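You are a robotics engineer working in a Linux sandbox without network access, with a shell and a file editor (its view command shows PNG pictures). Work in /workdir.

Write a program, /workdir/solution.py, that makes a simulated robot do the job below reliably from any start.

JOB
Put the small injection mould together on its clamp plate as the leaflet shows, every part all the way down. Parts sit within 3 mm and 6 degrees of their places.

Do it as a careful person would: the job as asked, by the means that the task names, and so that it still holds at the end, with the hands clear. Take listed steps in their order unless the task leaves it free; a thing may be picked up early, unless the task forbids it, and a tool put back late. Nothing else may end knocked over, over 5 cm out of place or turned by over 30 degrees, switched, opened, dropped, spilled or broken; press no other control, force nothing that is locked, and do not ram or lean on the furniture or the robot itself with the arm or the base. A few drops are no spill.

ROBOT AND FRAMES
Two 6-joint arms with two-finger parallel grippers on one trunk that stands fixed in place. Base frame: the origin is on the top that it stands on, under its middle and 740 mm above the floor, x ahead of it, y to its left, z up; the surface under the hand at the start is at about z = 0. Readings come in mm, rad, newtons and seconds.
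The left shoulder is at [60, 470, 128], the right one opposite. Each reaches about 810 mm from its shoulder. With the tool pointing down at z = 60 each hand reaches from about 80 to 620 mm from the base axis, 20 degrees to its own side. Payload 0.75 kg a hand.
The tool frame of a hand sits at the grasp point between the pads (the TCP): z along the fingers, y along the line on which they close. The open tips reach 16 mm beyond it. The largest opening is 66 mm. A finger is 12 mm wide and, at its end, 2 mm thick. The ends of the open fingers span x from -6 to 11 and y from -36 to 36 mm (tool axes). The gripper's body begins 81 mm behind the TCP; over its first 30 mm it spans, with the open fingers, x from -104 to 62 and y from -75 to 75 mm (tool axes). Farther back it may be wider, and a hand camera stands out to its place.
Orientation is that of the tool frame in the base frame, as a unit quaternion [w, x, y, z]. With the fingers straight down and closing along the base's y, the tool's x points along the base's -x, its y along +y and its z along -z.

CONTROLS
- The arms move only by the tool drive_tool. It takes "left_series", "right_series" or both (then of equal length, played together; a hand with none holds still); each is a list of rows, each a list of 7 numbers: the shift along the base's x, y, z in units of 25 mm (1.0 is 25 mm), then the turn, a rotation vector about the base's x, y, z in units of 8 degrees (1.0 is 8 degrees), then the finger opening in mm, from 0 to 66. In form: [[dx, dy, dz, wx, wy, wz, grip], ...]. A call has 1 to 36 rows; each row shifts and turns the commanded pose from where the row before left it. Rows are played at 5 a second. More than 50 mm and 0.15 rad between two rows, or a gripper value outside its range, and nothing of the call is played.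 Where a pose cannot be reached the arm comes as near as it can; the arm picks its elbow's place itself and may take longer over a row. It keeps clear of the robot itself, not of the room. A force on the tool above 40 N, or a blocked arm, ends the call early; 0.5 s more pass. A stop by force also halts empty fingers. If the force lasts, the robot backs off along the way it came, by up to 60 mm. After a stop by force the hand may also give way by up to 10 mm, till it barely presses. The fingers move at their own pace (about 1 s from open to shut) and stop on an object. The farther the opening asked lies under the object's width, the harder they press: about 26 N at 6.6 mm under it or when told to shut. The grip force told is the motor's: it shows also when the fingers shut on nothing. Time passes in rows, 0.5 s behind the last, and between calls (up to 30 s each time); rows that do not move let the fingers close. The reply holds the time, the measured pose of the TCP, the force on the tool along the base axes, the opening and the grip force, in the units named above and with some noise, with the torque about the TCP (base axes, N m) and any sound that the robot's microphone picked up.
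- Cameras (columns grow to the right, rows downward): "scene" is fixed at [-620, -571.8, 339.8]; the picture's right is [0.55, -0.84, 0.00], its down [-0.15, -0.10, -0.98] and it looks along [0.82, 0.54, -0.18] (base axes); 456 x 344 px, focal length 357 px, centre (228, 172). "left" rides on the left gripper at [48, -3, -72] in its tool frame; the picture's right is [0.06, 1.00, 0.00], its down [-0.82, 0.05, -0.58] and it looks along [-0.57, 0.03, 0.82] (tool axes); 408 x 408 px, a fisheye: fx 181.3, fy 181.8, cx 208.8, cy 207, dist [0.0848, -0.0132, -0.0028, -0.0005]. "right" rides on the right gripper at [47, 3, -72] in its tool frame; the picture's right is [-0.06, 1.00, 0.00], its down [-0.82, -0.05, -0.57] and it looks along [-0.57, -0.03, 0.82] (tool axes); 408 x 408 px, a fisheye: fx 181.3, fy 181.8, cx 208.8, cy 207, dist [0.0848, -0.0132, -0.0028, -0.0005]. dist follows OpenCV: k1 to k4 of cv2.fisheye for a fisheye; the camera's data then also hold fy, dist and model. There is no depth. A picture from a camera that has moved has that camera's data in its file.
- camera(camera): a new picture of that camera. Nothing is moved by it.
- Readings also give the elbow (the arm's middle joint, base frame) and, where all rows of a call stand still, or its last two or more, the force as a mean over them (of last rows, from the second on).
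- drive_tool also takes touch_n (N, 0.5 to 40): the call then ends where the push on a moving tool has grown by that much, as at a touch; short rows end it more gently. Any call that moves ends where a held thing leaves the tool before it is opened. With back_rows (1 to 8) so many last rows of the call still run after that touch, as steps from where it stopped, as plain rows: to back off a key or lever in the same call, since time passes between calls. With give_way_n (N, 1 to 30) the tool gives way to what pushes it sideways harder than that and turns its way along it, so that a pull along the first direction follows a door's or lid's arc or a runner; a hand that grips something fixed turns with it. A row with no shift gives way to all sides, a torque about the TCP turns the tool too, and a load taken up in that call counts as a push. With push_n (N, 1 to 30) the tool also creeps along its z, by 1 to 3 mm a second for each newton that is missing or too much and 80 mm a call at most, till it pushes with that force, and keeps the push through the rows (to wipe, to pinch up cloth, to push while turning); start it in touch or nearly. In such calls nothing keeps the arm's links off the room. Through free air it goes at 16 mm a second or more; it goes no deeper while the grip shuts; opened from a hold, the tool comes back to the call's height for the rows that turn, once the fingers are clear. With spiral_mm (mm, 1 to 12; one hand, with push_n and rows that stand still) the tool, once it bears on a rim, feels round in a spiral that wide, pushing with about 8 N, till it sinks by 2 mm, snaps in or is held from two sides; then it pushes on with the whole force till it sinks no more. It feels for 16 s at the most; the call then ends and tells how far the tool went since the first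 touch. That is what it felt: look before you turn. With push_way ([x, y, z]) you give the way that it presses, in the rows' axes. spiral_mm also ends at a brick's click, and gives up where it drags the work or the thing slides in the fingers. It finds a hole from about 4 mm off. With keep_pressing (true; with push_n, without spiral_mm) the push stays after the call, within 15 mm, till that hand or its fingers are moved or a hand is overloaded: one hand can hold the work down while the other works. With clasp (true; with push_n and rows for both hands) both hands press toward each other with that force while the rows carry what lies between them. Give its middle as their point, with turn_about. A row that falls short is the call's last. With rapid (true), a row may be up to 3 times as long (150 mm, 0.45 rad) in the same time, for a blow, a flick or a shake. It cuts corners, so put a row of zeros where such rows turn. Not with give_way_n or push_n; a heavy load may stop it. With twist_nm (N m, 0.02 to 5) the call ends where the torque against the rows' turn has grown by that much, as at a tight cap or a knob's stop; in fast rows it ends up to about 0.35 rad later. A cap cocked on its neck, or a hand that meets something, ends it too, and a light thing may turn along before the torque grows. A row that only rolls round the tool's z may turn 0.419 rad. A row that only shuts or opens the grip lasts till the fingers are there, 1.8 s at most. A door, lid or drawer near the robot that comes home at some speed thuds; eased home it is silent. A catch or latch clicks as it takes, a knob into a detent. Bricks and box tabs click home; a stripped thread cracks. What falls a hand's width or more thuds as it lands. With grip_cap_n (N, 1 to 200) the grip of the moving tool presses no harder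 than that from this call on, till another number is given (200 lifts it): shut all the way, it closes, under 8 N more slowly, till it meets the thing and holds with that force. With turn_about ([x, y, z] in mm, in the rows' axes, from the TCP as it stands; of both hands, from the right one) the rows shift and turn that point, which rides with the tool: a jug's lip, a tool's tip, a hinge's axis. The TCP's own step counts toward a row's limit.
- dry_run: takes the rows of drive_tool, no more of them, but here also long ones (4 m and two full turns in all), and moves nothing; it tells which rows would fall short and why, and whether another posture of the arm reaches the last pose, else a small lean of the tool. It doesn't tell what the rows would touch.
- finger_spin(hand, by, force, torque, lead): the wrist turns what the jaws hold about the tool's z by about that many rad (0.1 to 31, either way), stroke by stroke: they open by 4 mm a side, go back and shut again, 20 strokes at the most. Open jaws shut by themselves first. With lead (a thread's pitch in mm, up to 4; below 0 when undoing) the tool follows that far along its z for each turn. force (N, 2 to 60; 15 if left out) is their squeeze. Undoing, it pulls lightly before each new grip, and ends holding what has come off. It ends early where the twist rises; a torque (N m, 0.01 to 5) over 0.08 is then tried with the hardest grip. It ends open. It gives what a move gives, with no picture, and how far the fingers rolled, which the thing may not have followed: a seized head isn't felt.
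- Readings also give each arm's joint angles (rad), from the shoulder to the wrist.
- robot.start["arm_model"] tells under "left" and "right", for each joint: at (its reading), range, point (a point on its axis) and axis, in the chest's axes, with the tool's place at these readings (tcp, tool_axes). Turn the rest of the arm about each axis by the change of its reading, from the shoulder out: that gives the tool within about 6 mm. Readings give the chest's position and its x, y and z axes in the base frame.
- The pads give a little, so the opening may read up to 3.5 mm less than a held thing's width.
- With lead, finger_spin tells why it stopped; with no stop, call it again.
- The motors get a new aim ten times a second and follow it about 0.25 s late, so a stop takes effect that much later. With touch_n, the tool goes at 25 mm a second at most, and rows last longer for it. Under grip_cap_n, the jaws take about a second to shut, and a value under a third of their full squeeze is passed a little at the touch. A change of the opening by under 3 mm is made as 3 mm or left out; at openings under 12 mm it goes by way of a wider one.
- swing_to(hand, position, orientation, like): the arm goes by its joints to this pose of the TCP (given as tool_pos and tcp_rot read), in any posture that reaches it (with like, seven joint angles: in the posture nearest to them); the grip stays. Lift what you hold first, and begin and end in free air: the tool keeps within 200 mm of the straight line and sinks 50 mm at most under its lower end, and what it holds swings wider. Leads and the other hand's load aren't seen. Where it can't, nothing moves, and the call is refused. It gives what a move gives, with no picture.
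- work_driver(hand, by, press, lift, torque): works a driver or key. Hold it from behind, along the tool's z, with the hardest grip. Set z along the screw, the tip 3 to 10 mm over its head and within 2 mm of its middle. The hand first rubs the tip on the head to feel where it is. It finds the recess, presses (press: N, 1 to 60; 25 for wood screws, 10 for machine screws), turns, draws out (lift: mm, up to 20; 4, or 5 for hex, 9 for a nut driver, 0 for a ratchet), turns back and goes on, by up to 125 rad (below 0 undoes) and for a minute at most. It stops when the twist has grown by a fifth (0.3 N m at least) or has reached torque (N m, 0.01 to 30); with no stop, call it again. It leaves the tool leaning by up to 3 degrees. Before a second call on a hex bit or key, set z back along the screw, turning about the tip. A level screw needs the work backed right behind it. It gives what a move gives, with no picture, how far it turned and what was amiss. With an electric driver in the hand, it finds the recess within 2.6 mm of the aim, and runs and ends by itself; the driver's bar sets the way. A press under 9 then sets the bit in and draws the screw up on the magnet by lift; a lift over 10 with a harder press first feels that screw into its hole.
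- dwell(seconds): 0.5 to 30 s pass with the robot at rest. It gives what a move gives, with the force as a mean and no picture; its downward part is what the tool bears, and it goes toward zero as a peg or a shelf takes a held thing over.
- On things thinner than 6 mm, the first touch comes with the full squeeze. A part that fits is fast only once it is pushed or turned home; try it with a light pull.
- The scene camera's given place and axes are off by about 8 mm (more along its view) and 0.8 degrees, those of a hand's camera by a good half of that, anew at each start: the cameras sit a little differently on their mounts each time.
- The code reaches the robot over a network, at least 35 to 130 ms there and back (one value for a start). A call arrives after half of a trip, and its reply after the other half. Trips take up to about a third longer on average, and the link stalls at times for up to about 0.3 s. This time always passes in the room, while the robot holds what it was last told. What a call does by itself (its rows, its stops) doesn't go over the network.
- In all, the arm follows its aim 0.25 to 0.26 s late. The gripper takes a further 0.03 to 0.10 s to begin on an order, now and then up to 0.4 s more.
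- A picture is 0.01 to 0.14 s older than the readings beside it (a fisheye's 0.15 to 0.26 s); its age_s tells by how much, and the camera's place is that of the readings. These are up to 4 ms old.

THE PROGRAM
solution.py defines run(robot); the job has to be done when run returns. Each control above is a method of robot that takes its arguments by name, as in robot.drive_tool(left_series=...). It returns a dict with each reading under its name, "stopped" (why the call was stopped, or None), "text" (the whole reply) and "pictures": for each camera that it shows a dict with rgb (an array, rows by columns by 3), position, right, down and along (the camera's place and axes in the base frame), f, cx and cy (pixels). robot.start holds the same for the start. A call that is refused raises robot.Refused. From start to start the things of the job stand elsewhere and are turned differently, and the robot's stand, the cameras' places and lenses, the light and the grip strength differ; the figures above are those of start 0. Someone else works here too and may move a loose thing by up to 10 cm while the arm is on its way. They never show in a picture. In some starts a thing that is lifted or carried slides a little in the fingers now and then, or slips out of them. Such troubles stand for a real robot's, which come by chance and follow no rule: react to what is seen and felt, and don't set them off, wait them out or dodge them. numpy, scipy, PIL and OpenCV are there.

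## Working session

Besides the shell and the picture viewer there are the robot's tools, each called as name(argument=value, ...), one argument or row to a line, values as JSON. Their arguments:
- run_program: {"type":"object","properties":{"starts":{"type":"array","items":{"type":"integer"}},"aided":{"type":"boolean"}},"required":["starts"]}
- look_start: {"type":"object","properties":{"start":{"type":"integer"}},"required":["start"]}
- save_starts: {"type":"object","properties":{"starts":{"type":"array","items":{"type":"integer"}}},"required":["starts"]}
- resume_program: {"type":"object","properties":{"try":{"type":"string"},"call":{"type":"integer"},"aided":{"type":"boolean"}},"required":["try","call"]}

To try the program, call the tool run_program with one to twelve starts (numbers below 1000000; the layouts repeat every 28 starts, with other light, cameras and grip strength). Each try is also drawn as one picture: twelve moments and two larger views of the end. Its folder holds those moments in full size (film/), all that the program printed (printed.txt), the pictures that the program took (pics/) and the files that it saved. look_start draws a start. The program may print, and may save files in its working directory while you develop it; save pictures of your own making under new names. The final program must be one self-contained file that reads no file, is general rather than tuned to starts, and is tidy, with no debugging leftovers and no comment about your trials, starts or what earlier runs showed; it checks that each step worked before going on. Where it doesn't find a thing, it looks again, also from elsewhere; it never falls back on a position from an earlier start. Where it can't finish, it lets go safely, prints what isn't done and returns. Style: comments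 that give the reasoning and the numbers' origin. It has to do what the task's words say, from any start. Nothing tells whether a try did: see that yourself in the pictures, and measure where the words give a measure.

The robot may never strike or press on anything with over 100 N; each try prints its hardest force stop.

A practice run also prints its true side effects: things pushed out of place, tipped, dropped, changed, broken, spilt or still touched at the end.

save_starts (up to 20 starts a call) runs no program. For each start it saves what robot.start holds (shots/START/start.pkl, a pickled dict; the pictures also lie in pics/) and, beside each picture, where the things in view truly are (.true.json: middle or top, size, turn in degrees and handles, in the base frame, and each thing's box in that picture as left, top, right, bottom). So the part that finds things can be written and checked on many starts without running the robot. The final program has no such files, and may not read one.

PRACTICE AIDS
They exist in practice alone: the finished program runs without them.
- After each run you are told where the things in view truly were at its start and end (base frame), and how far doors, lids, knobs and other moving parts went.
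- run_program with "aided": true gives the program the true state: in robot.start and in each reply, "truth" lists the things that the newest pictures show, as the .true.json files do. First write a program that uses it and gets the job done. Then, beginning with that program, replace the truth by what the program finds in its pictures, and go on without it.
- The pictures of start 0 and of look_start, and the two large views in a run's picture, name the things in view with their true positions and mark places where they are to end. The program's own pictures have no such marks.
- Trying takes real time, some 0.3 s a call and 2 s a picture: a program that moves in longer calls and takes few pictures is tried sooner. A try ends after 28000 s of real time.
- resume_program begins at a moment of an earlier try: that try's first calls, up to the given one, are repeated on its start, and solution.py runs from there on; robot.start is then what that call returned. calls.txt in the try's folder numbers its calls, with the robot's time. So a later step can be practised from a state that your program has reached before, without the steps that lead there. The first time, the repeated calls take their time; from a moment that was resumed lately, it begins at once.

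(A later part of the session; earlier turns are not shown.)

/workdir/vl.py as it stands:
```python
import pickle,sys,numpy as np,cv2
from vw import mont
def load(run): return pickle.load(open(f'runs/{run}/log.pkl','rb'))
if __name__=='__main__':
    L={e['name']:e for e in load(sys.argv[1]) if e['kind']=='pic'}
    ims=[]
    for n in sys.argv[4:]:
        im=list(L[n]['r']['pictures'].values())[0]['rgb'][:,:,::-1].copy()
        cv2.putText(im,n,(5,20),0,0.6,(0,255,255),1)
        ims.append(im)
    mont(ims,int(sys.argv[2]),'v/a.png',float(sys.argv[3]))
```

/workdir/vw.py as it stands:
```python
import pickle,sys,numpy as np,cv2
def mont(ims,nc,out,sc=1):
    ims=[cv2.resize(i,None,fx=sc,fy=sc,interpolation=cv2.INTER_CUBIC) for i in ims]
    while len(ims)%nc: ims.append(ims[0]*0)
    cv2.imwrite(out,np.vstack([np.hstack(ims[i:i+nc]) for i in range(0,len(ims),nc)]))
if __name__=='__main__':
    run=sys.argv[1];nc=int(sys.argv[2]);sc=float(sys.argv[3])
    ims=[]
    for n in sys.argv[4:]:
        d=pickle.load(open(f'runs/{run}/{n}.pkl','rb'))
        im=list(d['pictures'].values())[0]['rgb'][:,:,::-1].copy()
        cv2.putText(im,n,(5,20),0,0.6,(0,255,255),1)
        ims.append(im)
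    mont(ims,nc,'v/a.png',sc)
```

run_program(
  starts=[28,29,30,31,32,33,34,35,36,37,38,39],
  aided=true,
)

```text
start 28: the program ran to its end; ended at 31 s after 22 calls; force stops 0; side effects: none; picture: runs/009_start28/film.png
truly, at the start (base frame, mm): mould clamp plate middle [165.0, 9.0, 54.0], turned -65.0 degrees; spacer block middle [17.0, 121.0, 22.0], turned -119.0 degrees; spacer block middle [-10.0, 189.0, 22.0], turned -80.0 degrees; ejector pin plate middle [127.0, 265.0, 39.0], turned -79.0 degrees; return spring middle [0.0, -107.0, 31.0], turned -108.0 degrees; return spring middle [-12.0, -144.0, 31.0], turned -108.0 degrees; core plate middle [243.0, 302.0, 10.0], turned -82.0 degrees; core insert middle [55.0, -112.0, 12.0], turned -83.0 degrees; core insert middle [68.0, -197.0, 12.0], turned -72.0 degrees; cavity plate middle [225.0, -198.0, 11.0], turned -102.0 degrees; sprue bush middle [-24.0, -184.0, 30.0], turned -108.0 degrees; locating ring middle [93.0, -272.0, 6.0], turned -63.0 degrees; brass bush middle [554.0, -461.0, 15.0], turned 0.0 degrees; brass bush middle [554.0, -498.0, 15.0], turned 0.0 degrees; brass bush middle [554.0, -541.0, 15.0], turned 0.0 degrees; mould leaflet middle [463.0, -20.0, 133.0], turned -100.0 degrees
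truly, at the end (base frame, mm): mould clamp plate middle [165.0, 9.0, 54.0], turned -65.0 degrees; spacer block middle [17.0, 121.0, 22.0], turned -119.0 degrees; spacer block middle [-10.0, 189.0, 22.0], turned -80.0 degrees; ejector pin plate middle [127.0, 265.0, 39.0], turned -79.0 degrees; return spring middle [0.0, -107.0, 31.0], turned -108.0 degrees; return spring middle [-12.0, -144.0, 31.0], turned -108.0 degrees; core plate middle [243.0, 302.0, 10.0], turned -82.0 degrees; core insert middle [55.0, -112.0, 12.0], turned -83.0 degrees; core insert middle [68.0, -197.0, 12.0], turned -72.0 degrees; cavity plate middle [225.0, -198.0, 11.0], turned -102.0 degrees; sprue bush middle [-24.0, -184.0, 30.0], turned -108.0 degrees; locating ring middle [93.0, -272.0, 6.0], turned -63.0 degrees

start 29: the program ran to its end; ended at 34 s after 22 calls; force stops 0; side effects: none; picture: runs/009_start29/film.png
truly, at the start (base frame, mm): mould clamp plate middle [145.0, -30.0, 54.0], turned 77.0 degrees; spacer block middle [141.0, -172.0, 22.0], turned 81.0 degrees; spacer block middle [227.0, -286.0, 22.0], turned 72.0 degrees; ejector pin plate middle [119.0, -292.0, 39.0], turned 121.0 degrees; return spring middle [201.0, 151.0, 31.0], turned 77.0 degrees; return spring middle [210.0, 188.0, 31.0], turned 77.0 degrees; core plate middle [6.0, -202.0, 10.0], turned 102.0 degrees; core insert middle [43.0, 74.0, 12.0], turned 107.0 degrees; core insert middle [139.0, 215.0, 12.0], turned 74.0 degrees; cavity plate middle [30.0, 269.0, 11.0], turned 70.0 degrees; sprue bush middle [219.0, 229.0, 30.0], turned 77.0 degrees; locating ring middle [127.0, 283.0, 6.0], turned 86.0 degrees; parts block middle [211.0, 192.0, 13.0], turned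 77.0 degrees
truly, at the end (base frame, mm): mould clamp plate middle [238.0, -14.0, 54.0], turned 79.0 degrees; spacer block middle [141.0, -172.0, 22.0], turned 81.0 degrees; spacer block middle [227.0, -286.0, 22.0], turned 72.0 degrees; ejector pin plate middle [119.0, -292.0, 39.0], turned 121.0 degrees; return spring middle [201.0, 151.0, 31.0], turned 77.0 degrees; return spring middle [210.0, 188.0, 31.0], turned 77.0 degrees; core plate middle [6.0, -202.0, 10.0], turned 102.0 degrees; core insert middle [43.0, 74.0, 12.0], turned 107.0 degrees; core insert middle [139.0, 215.0, 12.0], turned 74.0 degrees; cavity plate middle [30.0, 269.0, 11.0], turned 70.0 degrees; sprue bush middle [219.0, 229.0, 30.0], turned 77.0 degrees; locating ring middle [127.0, 283.0, 6.0], turned 86.0 degrees; parts block middle [211.0, 192.0, 13.0], turned 77.0 degrees

start 30: the program ran to its end; ended at 33 s after 22 calls; force stops 0; side effects: none; picture: runs/009_start30/film.png
truly, at the start (base frame, mm): mould clamp plate middle [133.0, -3.0, 54.0], turned 96.0 degrees; spacer block middle [238.0, -124.0, 22.0], turned 87.0 degrees; spacer block middle [249.0, -206.0, 22.0], turned 69.0 degrees; ejector pin plate middle [145.0, -273.0, 39.0], turned 74.0 degrees; return spring middle [264.0, 166.0, 31.0], turned 105.0 degrees; return spring middle [254.0, 203.0, 31.0], turned 105.0 degrees; core plate middle [16.0, -162.0, 10.0], turned 100.0 degrees; core insert middle [76.0, 130.0, 12.0], turned 79.0 degrees; core insert middle [165.0, 197.0, 12.0], turned 84.0 degrees; cavity plate middle [32.0, 252.0, 11.0], turned 106.0 degrees; sprue bush middle [242.0, 243.0, 30.0], turned 105.0 degrees; locating ring middle [169.0, 314.0, 6.0], turned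 97.0 degrees; parts block middle [252.0, 207.0, 13.0], turned 105.0 degrees
truly, at the end (base frame, mm): mould clamp plate middle [133.0, -3.0, 54.0], turned 96.0 degrees; spacer block middle [238.0, -124.0, 22.0], turned 87.0 degrees; spacer block middle [249.0, -206.0, 22.0], turned 69.0 degrees; ejector pin plate middle [145.0, -273.0, 39.0], turned 74.0 degrees; return spring middle [264.0, 166.0, 31.0], turned 105.0 degrees; return spring middle [254.0, 203.0, 31.0], turned 105.0 degrees; core plate middle [16.0, -162.0, 10.0], turned 100.0 degrees; core insert middle [76.0, 130.0, 12.0], turned 79.0 degrees; core insert middle [165.0, 197.0, 12.0], turned 84.0 degrees; cavity plate middle [32.0, 252.0, 11.0], turned 106.0 degrees; sprue bush middle [242.0, 243.0, 30.0], turned 105.0 degrees; locating ring middle [169.0, 314.0, 6.0], turned 97.0 degrees; parts block middle [252.0, 207.0, 13.0], turned 105.0 degrees

start 31: the program ran to its end; ended at 36 s after 22 calls; force stops 0; side effects: none; picture: runs/009_start31/film.png
truly, at the start (base frame, mm): mould clamp plate middle [135.0, -5.0, 54.0], turned -78.0 degrees; spacer block middle [3.0, 128.0, 22.0], turned -98.0 degrees; spacer block middle [39.0, 251.0, 22.0], turned -56.0 degrees; ejector pin plate middle [148.0, 224.0, 39.0], turned -115.0 degrees; return spring middle [48.0, -207.0, 31.0], turned -99.0 degrees; return spring middle [42.0, -245.0, 31.0], turned -99.0 degrees; core plate middle [265.0, 140.0, 10.0], turned -108.0 degrees; core insert middle [157.0, -140.0, 12.0], turned -68.0 degrees; core insert middle [104.0, -147.0, 12.0], turned -60.0 degrees; cavity plate middle [261.0, -240.0, 11.0], turned -111.0 degrees; sprue bush middle [36.0, -286.0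, 30.0], turned -99.0 degrees; locating ring middle [152.0, -314.0, 6.0], turned -87.0 degrees; mould leaflet middle [456.0, 64.0, 133.0], turned -85.0 degrees; parts block middle [42.0, -249.0, 13.0], turned -99.0 degrees
truly, at the end (base frame, mm): mould clamp plate middle [135.0, -5.0, 54.0], turned -78.0 degrees; spacer block middle [3.0, 128.0, 22.0], turned -98.0 degrees; spacer block middle [39.0, 251.0, 22.0], turned -56.0 degrees; ejector pin plate middle [148.0, 224.0, 39.0], turned -115.0 degrees; return spring middle [48.0, -207.0, 31.0], turned -99.0 degrees; return spring middle [42.0, -245.0, 31.0], turned -99.0 degrees; core plate middle [265.0, 140.0, 10.0], turned -108.0 degrees; core insert middle [157.0, -140.0, 12.0], turned -68.0 degrees; core insert middle [104.0, -147.0, 12.0], turned -60.0 degrees; cavity plate middle [261.0, -240.0, 11.0], turned -111.0 degrees; sprue bush middle [36.0, -286.0, 30.0], turned -99.0 degrees; locating ring middle [152.0, -314.0, 6.0], turned -87.0 degrees; parts block middle [42.0, -249.0, 13.0], turned -99.0 degrees

start 32: the program crashed; ended at 3 s after 2 calls; force stops 0; side effects: none; picture: runs/009_start32/film.png
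truly, at the start (base frame, mm): mould clamp plate middle [170.0, 7.0, 54.0], turned 52.0 degrees; spacer block middle [312.0, -38.0, 22.0], turned 89.0 degrees; spacer block middle [254.0, -190.0, 22.0], turned 104.0 degrees; ejector pin plate middle [165.0, -246.0, 39.0], turned 72.0 degrees; return spring middle [287.0, 159.0, 31.0], turned 81.0 degrees; return spring middle [293.0, 197.0, 31.0], turned 81.0 degrees; core plate middle [31.0, -223.0, 10.0], turned 82.0 degrees; core insert middle [142.0, 139.0, 12.0], turned 83.0 degrees; core insert middle [211.0, 140.0, 12.0], turned 95.0 degrees; cavity plate middle [45.0, 286.0, 11.0], turned 115.0 degrees; sprue bush middle [299.0, 238.0, 30.0], turned 81.0 degrees; locating ring middle [213.0, 376.0, 6.0], turned 100.0 degrees; parts block middle [294.0, 201.0, 13.0], turned 81.0 degrees
truly, at the end (base frame, mm): mould clamp plate middle [170.0, 7.0, 54.0], turned 52.0 degrees; spacer block middle [312.0, -38.0, 22.0], turned 89.0 degrees; spacer block middle [254.0, -190.0, 22.0], turned 104.0 degrees; ejector pin plate middle [165.0, -246.0, 39.0], turned 72.0 degrees; return spring middle [287.0, 159.0, 31.0], turned 81.0 degrees; return spring middle [293.0, 197.0, 31.0], turned 81.0 degrees; core plate middle [31.0, -223.0, 10.0], turned 82.0 degrees; core insert middle [142.0, 139.0, 12.0], turned 83.0 degrees; core insert middle [211.0, 140.0, 12.0], turned 95.0 degrees; cavity plate middle [45.0, 286.0, 11.0], turned 115.0 degrees; sprue bush middle [299.0, 238.0, 30.0], turned 81.0 degrees; locating ring middle [213.0, 376.0, 6.0], turned 100.0 degrees; parts block middle [294.0, 201.0, 13.0], turned 81.0 degrees
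Traceback (most recent call last):
  File "solution.py", line 71, in run
    try: main(robot)
         ~~~~^^^^^^^
  File "solution.py", line 76, in main
    a.go(a.p+[0,0,max(0,300-a.p[2])],still=0)
    ~~~~^^^^^^^^^^^^^^^^^^^^^^^^^^^^^^^^^^^^^
  File "solution.py", line 41, in go
    assert ik(s.h,p,R) is not None,p
           ^^^^^^^^^^^^^^^^^^^^^^^
AssertionError: [290.5  20.8 300. ]

start 33: the program ran to its end; ended at 33 s after 22 calls; force stops 0; side effects: none; picture: runs/009_start33/film.png
truly, at the start (base frame, mm): mould clamp plate middle [163.0, 54.0, 54.0], turned -87.0 degrees; spacer block middle [24.0, 119.0, 22.0], turned -84.0 degrees; spacer block middle [15.0, 215.0, 22.0], turned -128.0 degrees; ejector pin plate middle [123.0, 285.0, 39.0], turned -86.0 degrees; return spring middle [52.0, -90.0, 31.0], turned -104.0 degrees; return spring middle [43.0, -127.0, 31.0], turned -104.0 degrees; core plate middle [220.0, 269.0, 10.0], turned -73.0 degrees; core insert middle [157.0, -161.0, 12.0], turned -86.0 degrees; core insert middle [104.0, -141.0, 12.0], turned -106.0 degrees; cavity plate middle [271.0, -165.0, 11.0], turned -101.0 degrees; sprue bush middle [33.0, -167.0, 30.0], turned -104.0 degrees; locating ring middle [77.0, -301.0, 6.0], turned -98.0 degrees; sensor cover middle [559.0, 511.0, 25.0], turned -89.0 degrees; brass bush middle [554.0, -461.0, 15.0], turned 0.0 degrees; brass bush middle [554.0, -498.0, 15.0], turned 0.0 degrees; brass bush middle [554.0, -541.0, 15.0], turned 0.0 degrees
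truly, at the end (base frame, mm): mould clamp plate middle [163.0, 54.0, 54.0], turned -87.0 degrees; spacer block middle [24.0, 119.0, 22.0], turned -84.0 degrees; spacer block middle [15.0, 215.0, 22.0], turned -128.0 degrees; ejector pin plate middle [123.0, 285.0, 39.0], turned -86.0 degrees; return spring middle [52.0, -90.0, 31.0], turned -104.0 degrees; return spring middle [43.0, -127.0, 31.0], turned -104.0 degrees; core plate middle [220.0, 269.0, 10.0], turned -73.0 degrees; core insert middle [157.0, -161.0, 12.0], turned -86.0 degrees; core insert middle [104.0, -141.0, 12.0], turned -106.0 degrees; cavity plate middle [271.0, -165.0, 11.0], turned -101.0 degrees; sprue bush middle [33.0, -167.0, 30.0], turned -104.0 degrees; locating ring middle [77.0, -301.0, 6.0], turned -98.0 degrees

start 34: the program crashed; ended at 0 s after 0 calls; force stops 0; side effects: none; picture: runs/009_start34/film.png
truly, at the start (base frame, mm): mould clamp plate middle [167.0, 16.0, 54.0], turned -91.0 degrees; spacer block middle [75.0, 105.0, 22.0], turned -59.0 degrees; spacer block middle [36.0, 268.0, 22.0], turned -82.0 degrees; ejector pin plate middle [123.0, 207.0, 39.0], turned -69.0 degrees; return spring middle [15.0, -194.0, 31.0], turned -105.0 degrees; return spring middle [5.0, -231.0, 31.0], turned -105.0 degrees; core plate middle [247.0, 263.0, 10.0], turned -120.0 degrees; core insert middle [166.0, -186.0, 12.0], turned -68.0 degrees; cavity plate middle [266.0, -251.0, 11.0], turned -86.0 degrees; sprue bush middle [-6.0, -272.0, 30.0], turned -105.0 degrees; locating ring middle [183.0, -273.0, 6.0], turned -84.0 degrees; mould leaflet middle [458.0, 13.0, 133.0], turned -92.0 degrees; parts block middle [4.0, -235.0, 13.0],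 turned -105.0 degrees
truly, at the end (base frame, mm): mould clamp plate middle [167.0, 16.0, 54.0], turned -91.0 degrees; spacer block middle [75.0, 105.0, 22.0], turned -59.0 degrees; spacer block middle [36.0, 268.0, 22.0], turned -82.0 degrees; ejector pin plate middle [123.0, 207.0, 39.0], turned -69.0 degrees; return spring middle [15.0, -194.0, 31.0], turned -105.0 degrees; return spring middle [5.0, -231.0, 31.0], turned -105.0 degrees; core plate middle [247.0, 263.0, 10.0], turned -120.0 degrees; core insert middle [166.0, -186.0, 12.0], turned -68.0 degrees; cavity plate middle [266.0, -251.0, 11.0], turned -86.0 degrees; sprue bush middle [-6.0, -272.0, 30.0], turned -105.0 degrees; locating ring middle [183.0, -273.0, 6.0], turned -84.0 degrees; mould leaflet middle [458.0, 13.0, 133.0], turned -92.0 degrees; parts block middle [4.0, -235.0, 13.0], turned -105.0 degrees
Traceback (most recent call last):
  File "solution.py", line 71, in run
    try: main(robot)
         ~~~~^^^^^^^
  File "solution.py", line 76, in main
    a.go(a.p+[0,0,max(0,300-a.p[2])],still=0)
    ~~~~^^^^^^^^^^^^^^^^^^^^^^^^^^^^^^^^^^^^^
  File "solution.py", line 41, in go
    assert ik(s.h,p,R) is not None,p
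           ^^^^^^^^^^^^^^^^^^^^^^^
AssertionError: [288.  -38.9 300. ]

start 35: the program crashed; ended at 0 s after 0 calls; force stops 0; side effects: none; picture: runs/009_start35/film.png
truly, at the start (base frame, mm): mould clamp plate middle [128.0, 50.0, 54.0], turned -90.0 degrees; spacer block middle [39.0, 104.0, 22.0], turned -123.0 degrees; spacer block middle [34.0, 180.0, 22.0], turned -62.0 degrees; ejector pin plate middle [132.0, 249.0, 39.0], turned -122.0 degrees; return spring middle [-21.0, -89.0, 31.0], turned -94.0 degrees; return spring middle [-23.0, -127.0, 31.0], turned -94.0 degrees; core plate middle [264.0, 191.0, 10.0], turned -70.0 degrees; core insert middle [227.0, -99.0, 12.0], turned -66.0 degrees; core insert middle [39.0, -151.0, 12.0], turned -92.0 degrees; cavity plate middle [259.0, -248.0, 11.0], turned -89.0 degrees; sprue bush middle [-26.0, -169.0, 30.0], turned -94.0 degrees; locating ring middle [38.0, -276.0, 6.0], turned -107.0 degrees; mould leaflet middle [458.0, 50.0, 133.0], turned -89.0 degrees; parts block middle [-24.0, -131.0, 13.0], turned -94.0 degrees
truly, at the end (base frame, mm): mould clamp plate middle [128.0, 50.0, 54.0], turned -90.0 degrees; spacer block middle [39.0, 104.0, 22.0], turned -123.0 degrees; spacer block middle [34.0, 180.0, 22.0], turned -62.0 degrees; ejector pin plate middle [132.0, 249.0, 39.0], turned -122.0 degrees; return spring middle [-21.0, -89.0, 31.0], turned -94.0 degrees; return spring middle [-23.0, -127.0, 31.0], turned -94.0 degrees; core plate middle [264.0, 191.0, 10.0], turned -70.0 degrees; core insert middle [227.0, -99.0, 12.0], turned -66.0 degrees; core insert middle [39.0, -151.0, 12.0], turned -92.0 degrees; cavity plate middle [259.0, -248.0, 11.0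], turned -89.0 degrees; sprue bush middle [-26.0, -169.0, 30.0], turned -94.0 degrees; locating ring middle [38.0, -276.0, 6.0], turned -107.0 degrees; mould leaflet middle [458.0, 50.0, 133.0], turned -89.0 degrees; parts block middle [-24.0, -131.0, 13.0], turned -94.0 degrees
Traceback (most recent call last):
  File "solution.py", line 71, in run
    try: main(robot)
         ~~~~^^^^^^^
  File "solution.py", line 76, in main
    a.go(a.p+[0,0,max(0,300-a.p[2])],still=0)
    ~~~~^^^^^^^^^^^^^^^^^^^^^^^^^^^^^^^^^^^^^
  File "solution.py", line 41, in go
    assert ik(s.h,p,R) is not None,p
           ^^^^^^^^^^^^^^^^^^^^^^^
AssertionError: [289.5 -22.7 300. ]

start 36: the program ran to its end; ended at 32 s after 22 calls; force stops 0; side effects: none; picture: runs/009_start36/film.png
truly, at the start (base frame, mm): mould clamp plate middle [141.0, 49.0, 54.0], turned -117.0 degrees; spacer block middle [-15.0, 154.0, 22.0], turned -119.0 degrees; spacer block middle [61.0, 195.0, 22.0], turned -118.0 degrees; ejector pin plate middle [77.0, 287.0, 39.0], turned -114.0 degrees; return spring middle [-9.0, -129.0, 31.0], turned -79.0 degrees; return spring middle [-2.0, -166.0, 31.0], turned -79.0 degrees; core plate middle [213.0, 324.0, 10.0], turned -80.0 degrees; core insert middle [142.0, -89.0, 12.0], turned -104.0 degrees; core insert middle [98.0, -171.0, 12.0], turned -63.0 degrees; cavity plate middle [279.0, -190.0, 11.0], turned -92.0 degrees; sprue bush middle [6.0, -207.0, 30.0], turned -79.0 degrees; locating ring middle [159.0, -226.0, 6.0], turned -98.0 degrees; brass bush middle [554.0, -448.0, 15.0], turned 0.0 degrees; brass bush middle [554.0, -491.0, 15.0], turned 0.0 degrees; brass bush middle [554.0, -411.0, 15.0], turned 0.0 degrees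; sensor cover middle [559.0, 561.0, 25.0], turned -89.0 degrees
truly, at the end (base frame, mm): mould clamp plate middle [141.0, 49.0, 54.0], turned -117.0 degrees; spacer block middle [-15.0, 154.0, 22.0], turned -119.0 degrees; spacer block middle [61.0, 195.0, 22.0], turned -118.0 degrees; ejector pin plate middle [77.0, 287.0, 39.0], turned -114.0 degrees; return spring middle [-9.0, -129.0, 31.0], turned -79.0 degrees; return spring middle [-2.0, -166.0, 31.0], turned -79.0 degrees; core plate middle [213.0, 324.0, 10.0], turned -80.0 degrees; core insert middle [142.0, -89.0, 12.0], turned -104.0 degrees; core insert middle [98.0, -171.0, 12.0], turned -63.0 degrees; cavity plate middle [279.0, -190.0, 11.0], turned -92.0 degrees; sprue bush middle [6.0, -207.0, 30.0], turned -79.0 degrees; locating ring middle [159.0, -226.0, 6.0], turned -98.0 degrees

start 37: the program ran to its end; ended at 37 s after 22 calls; force stops 0; side effects: none; picture: runs/009_start37/film.png
truly, at the start (base frame, mm): mould clamp plate middle [156.0, -40.0, 54.0], turned -69.0 degrees; spacer block middle [16.0, 95.0, 22.0], turned -74.0 degrees; spacer block middle [-13.0, 211.0, 22.0], turned -86.0 degrees; ejector pin plate middle [117.0, 167.0, 39.0], turned -79.0 degrees; return spring middle [40.0, -173.0, 31.0], turned -94.0 degrees; return spring middle [38.0, -211.0, 31.0], turned -94.0 degrees; core plate middle [248.0, 225.0, 10.0], turned -106.0 degrees; core insert middle [116.0, -173.0, 12.0], turned -94.0 degrees; core insert middle [134.0, -255.0, 12.0], turned -70.0 degrees; cavity plate middle [213.0, -260.0, 11.0], turned -85.0 degrees; sprue bush middle [35.0, -253.0, 30.0], turned -94.0 degrees; locating ring middle [117.0, -346.0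, 6.0], turned -79.0 degrees; mould leaflet middle [412.0, -136.0, 133.0], turned -104.0 degrees; parts block middle [37.0, -215.0, 13.0], turned -94.0 degrees
truly, at the end (base frame, mm): mould clamp plate middle [156.0, -40.0, 54.0], turned -69.0 degrees; spacer block middle [16.0, 95.0, 22.0], turned -74.0 degrees; spacer block middle [-13.0, 211.0, 22.0], turned -86.0 degrees; ejector pin plate middle [117.0, 167.0, 39.0], turned -79.0 degrees; return spring middle [40.0, -173.0, 31.0], turned -94.0 degrees; return spring middle [38.0, -211.0, 31.0], turned -94.0 degrees; core plate middle [248.0, 225.0, 10.0], turned -106.0 degrees; core insert middle [116.0, -173.0, 12.0], turned -94.0 degrees; core insert middle [134.0, -255.0, 12.0], turned -70.0 degrees; cavity plate middle [213.0, -260.0, 11.0], turned -85.0 degrees; sprue bush middle [35.0, -253.0, 30.0], turned -94.0 degrees; locating ring middle [117.0, -346.0, 6.0], turned -79.0 degrees; mould leaflet middle [412.0, -136.0, 133.0], turned -104.0 degrees; parts block middle [37.0, -215.0, 13.0], turned -94.0 degrees

start 38: the program crashed; ended at 0 s after 0 calls; force stops 0; side effects: none; picture: runs/009_start38/film.png
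truly, at the start (base frame, mm): mould clamp plate middle [154.0, -7.0, 54.0], turned -73.0 degrees; spacer block middle [44.0, 148.0, 22.0], turned -112.0 degrees; spacer block middle [-13.0, 230.0, 22.0], turned -53.0 degrees; ejector pin plate middle [92.0, 240.0, 39.0], turned -70.0 degrees; return spring middle [21.0, -224.0, 31.0], turned -85.0 degrees; return spring middle [25.0, -262.0, 31.0], turned -85.0 degrees; core plate middle [255.0, 206.0, 10.0], turned -116.0 degrees; core insert middle [250.0, -130.0, 12.0], turned -102.0 degrees; core insert middle [125.0, -209.0, 12.0], turned -119.0 degrees; cavity plate middle [267.0, -267.0, 11.0], turned -107.0 degrees; sprue bush middle [28.0, -304.0, 30.0], turned -85.0 degrees; locating ring middle [154.0, -322.0, 6.0], turned -98.0 degrees; mould leaflet middle [474.0, 24.0, 133.0], turned -102.0 degrees; parts block middle [25.0, -266.0, 13.0], turned -85.0 degrees
truly, at the end (base frame, mm): mould clamp plate middle [154.0, -7.0, 54.0], turned -73.0 degrees; spacer block middle [44.0, 148.0, 22.0], turned -112.0 degrees; spacer block middle [-13.0, 230.0, 22.0], turned -53.0 degrees; ejector pin plate middle [92.0, 240.0, 39.0], turned -70.0 degrees; return spring middle [21.0, -224.0, 31.0], turned -85.0 degrees; return spring middle [25.0, -262.0, 31.0], turned -85.0 degrees; core plate middle [255.0, 206.0, 10.0], turned -116.0 degrees; core insert middle [250.0, -130.0, 12.0], turned -102.0 degrees; core insert middle [125.0, -209.0, 12.0], turned -119.0 degrees; cavity plate middle [267.0, -267.0, 11.0], turned -107.0 degrees; sprue bush middle [28.0, -304.0, 30.0], turned -85.0 degrees; locating ring middle [154.0, -322.0, 6.0], turned -98.0 degrees; mould leaflet middle [474.0, 24.0, 133.0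], turned -102.0 degrees; parts block middle [25.0, -266.0, 13.0], turned -85.0 degrees
Traceback (most recent call last):
  File "solution.py", line 71, in run
    try: main(robot)
         ~~~~^^^^^^^
  File "solution.py", line 76, in main
    a.go(a.p+[0,0,max(0,300-a.p[2])],still=0)
    ~~~~^^^^^^^^^^^^^^^^^^^^^^^^^^^^^^^^^^^^^
  File "solution.py", line 41, in go
    assert ik(s.h,p,R) is not None,p
           ^^^^^^^^^^^^^^^^^^^^^^^
AssertionError: [347.4 -69.8 300. ]

start 39: the program ran to its end; ended at 31 s after 22 calls; force stops 0; side effects: none; picture: runs/009_start39/film.png
truly, at the start (base frame, mm): mould clamp plate middle [127.0, -56.0, 54.0], turned 101.0 degrees; spacer block middle [256.0, -97.0, 22.0], turned 72.0 degrees; spacer block middle [230.0, -235.0, 22.0], turned 95.0 degrees; ejector pin plate middle [117.0, -246.0, 39.0], turned 113.0 degrees; return spring middle [179.0, 84.0, 31.0], turned 84.0 degrees; return spring middle [183.0, 121.0, 31.0], turned 84.0 degrees; core plate middle [3.0, -269.0, 10.0], turned 71.0 degrees; core insert middle [43.0, 119.0, 12.0], turned 54.0 degrees; core insert middle [166.0, 242.0, 12.0], turned 69.0 degrees; cavity plate middle [9.0, 233.0, 11.0], turned 122.0 degrees; sprue bush middle [188.0, 163.0, 30.0], turned 84.0 degrees; locating ring middle [157.0, 321.0, 6.0], turned 122.0 degrees
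truly, at the end (base frame, mm): mould clamp plate middle [127.0, -56.0, 54.0], turned 101.0 degrees; spacer block middle [256.0, -97.0, 22.0], turned 72.0 degrees; spacer block middle [230.0, -235.0, 22.0], turned 95.0 degrees; ejector pin plate middle [117.0, -246.0, 39.0], turned 113.0 degrees; return spring middle [179.0, 84.0, 31.0], turned 84.0 degrees; return spring middle [183.0, 121.0, 31.0], turned 84.0 degrees; core plate middle [3.0, -269.0, 10.0], turned 71.0 degrees; core insert middle [43.0, 119.0, 12.0], turned 54.0 degrees; core insert middle [166.0, 242.0, 12.0], turned 69.0 degrees; cavity plate middle [9.0, 233.0, 11.0], turned 122.0 degrees; sprue bush middle [188.0, 163.0, 30.0], turned 84.0 degrees; locating ring middle [157.0, 321.0, 6.0], turned 122.0 degrees; parts block middle [184.0, 125.0, 13.0], turned 84.0 degrees
```

```bash
cd /workdir; cat > an13.py <<'E'
from vl import *
ims=[]
for s in sys.argv[1:]:
    L={e['name']:e for e in load(s) if e['kind']=='pic'}
    for n in ('l0','l1','r0','r1'):
        im=list(L[n]['r']['pictures'].values())[0]['rgb'][:,:,::-1].copy()
        cv2.putText(im,s[-2:]+n,(5,20),0,0.6,(0,255,255),1);ims.append(im[:300])
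mont(ims,4,'v/a.png',1.1)
E
rm -f v/a.png; python an13.py 009_start29 009_start31 009_start36 009_start37
```

```text
(no output)
```

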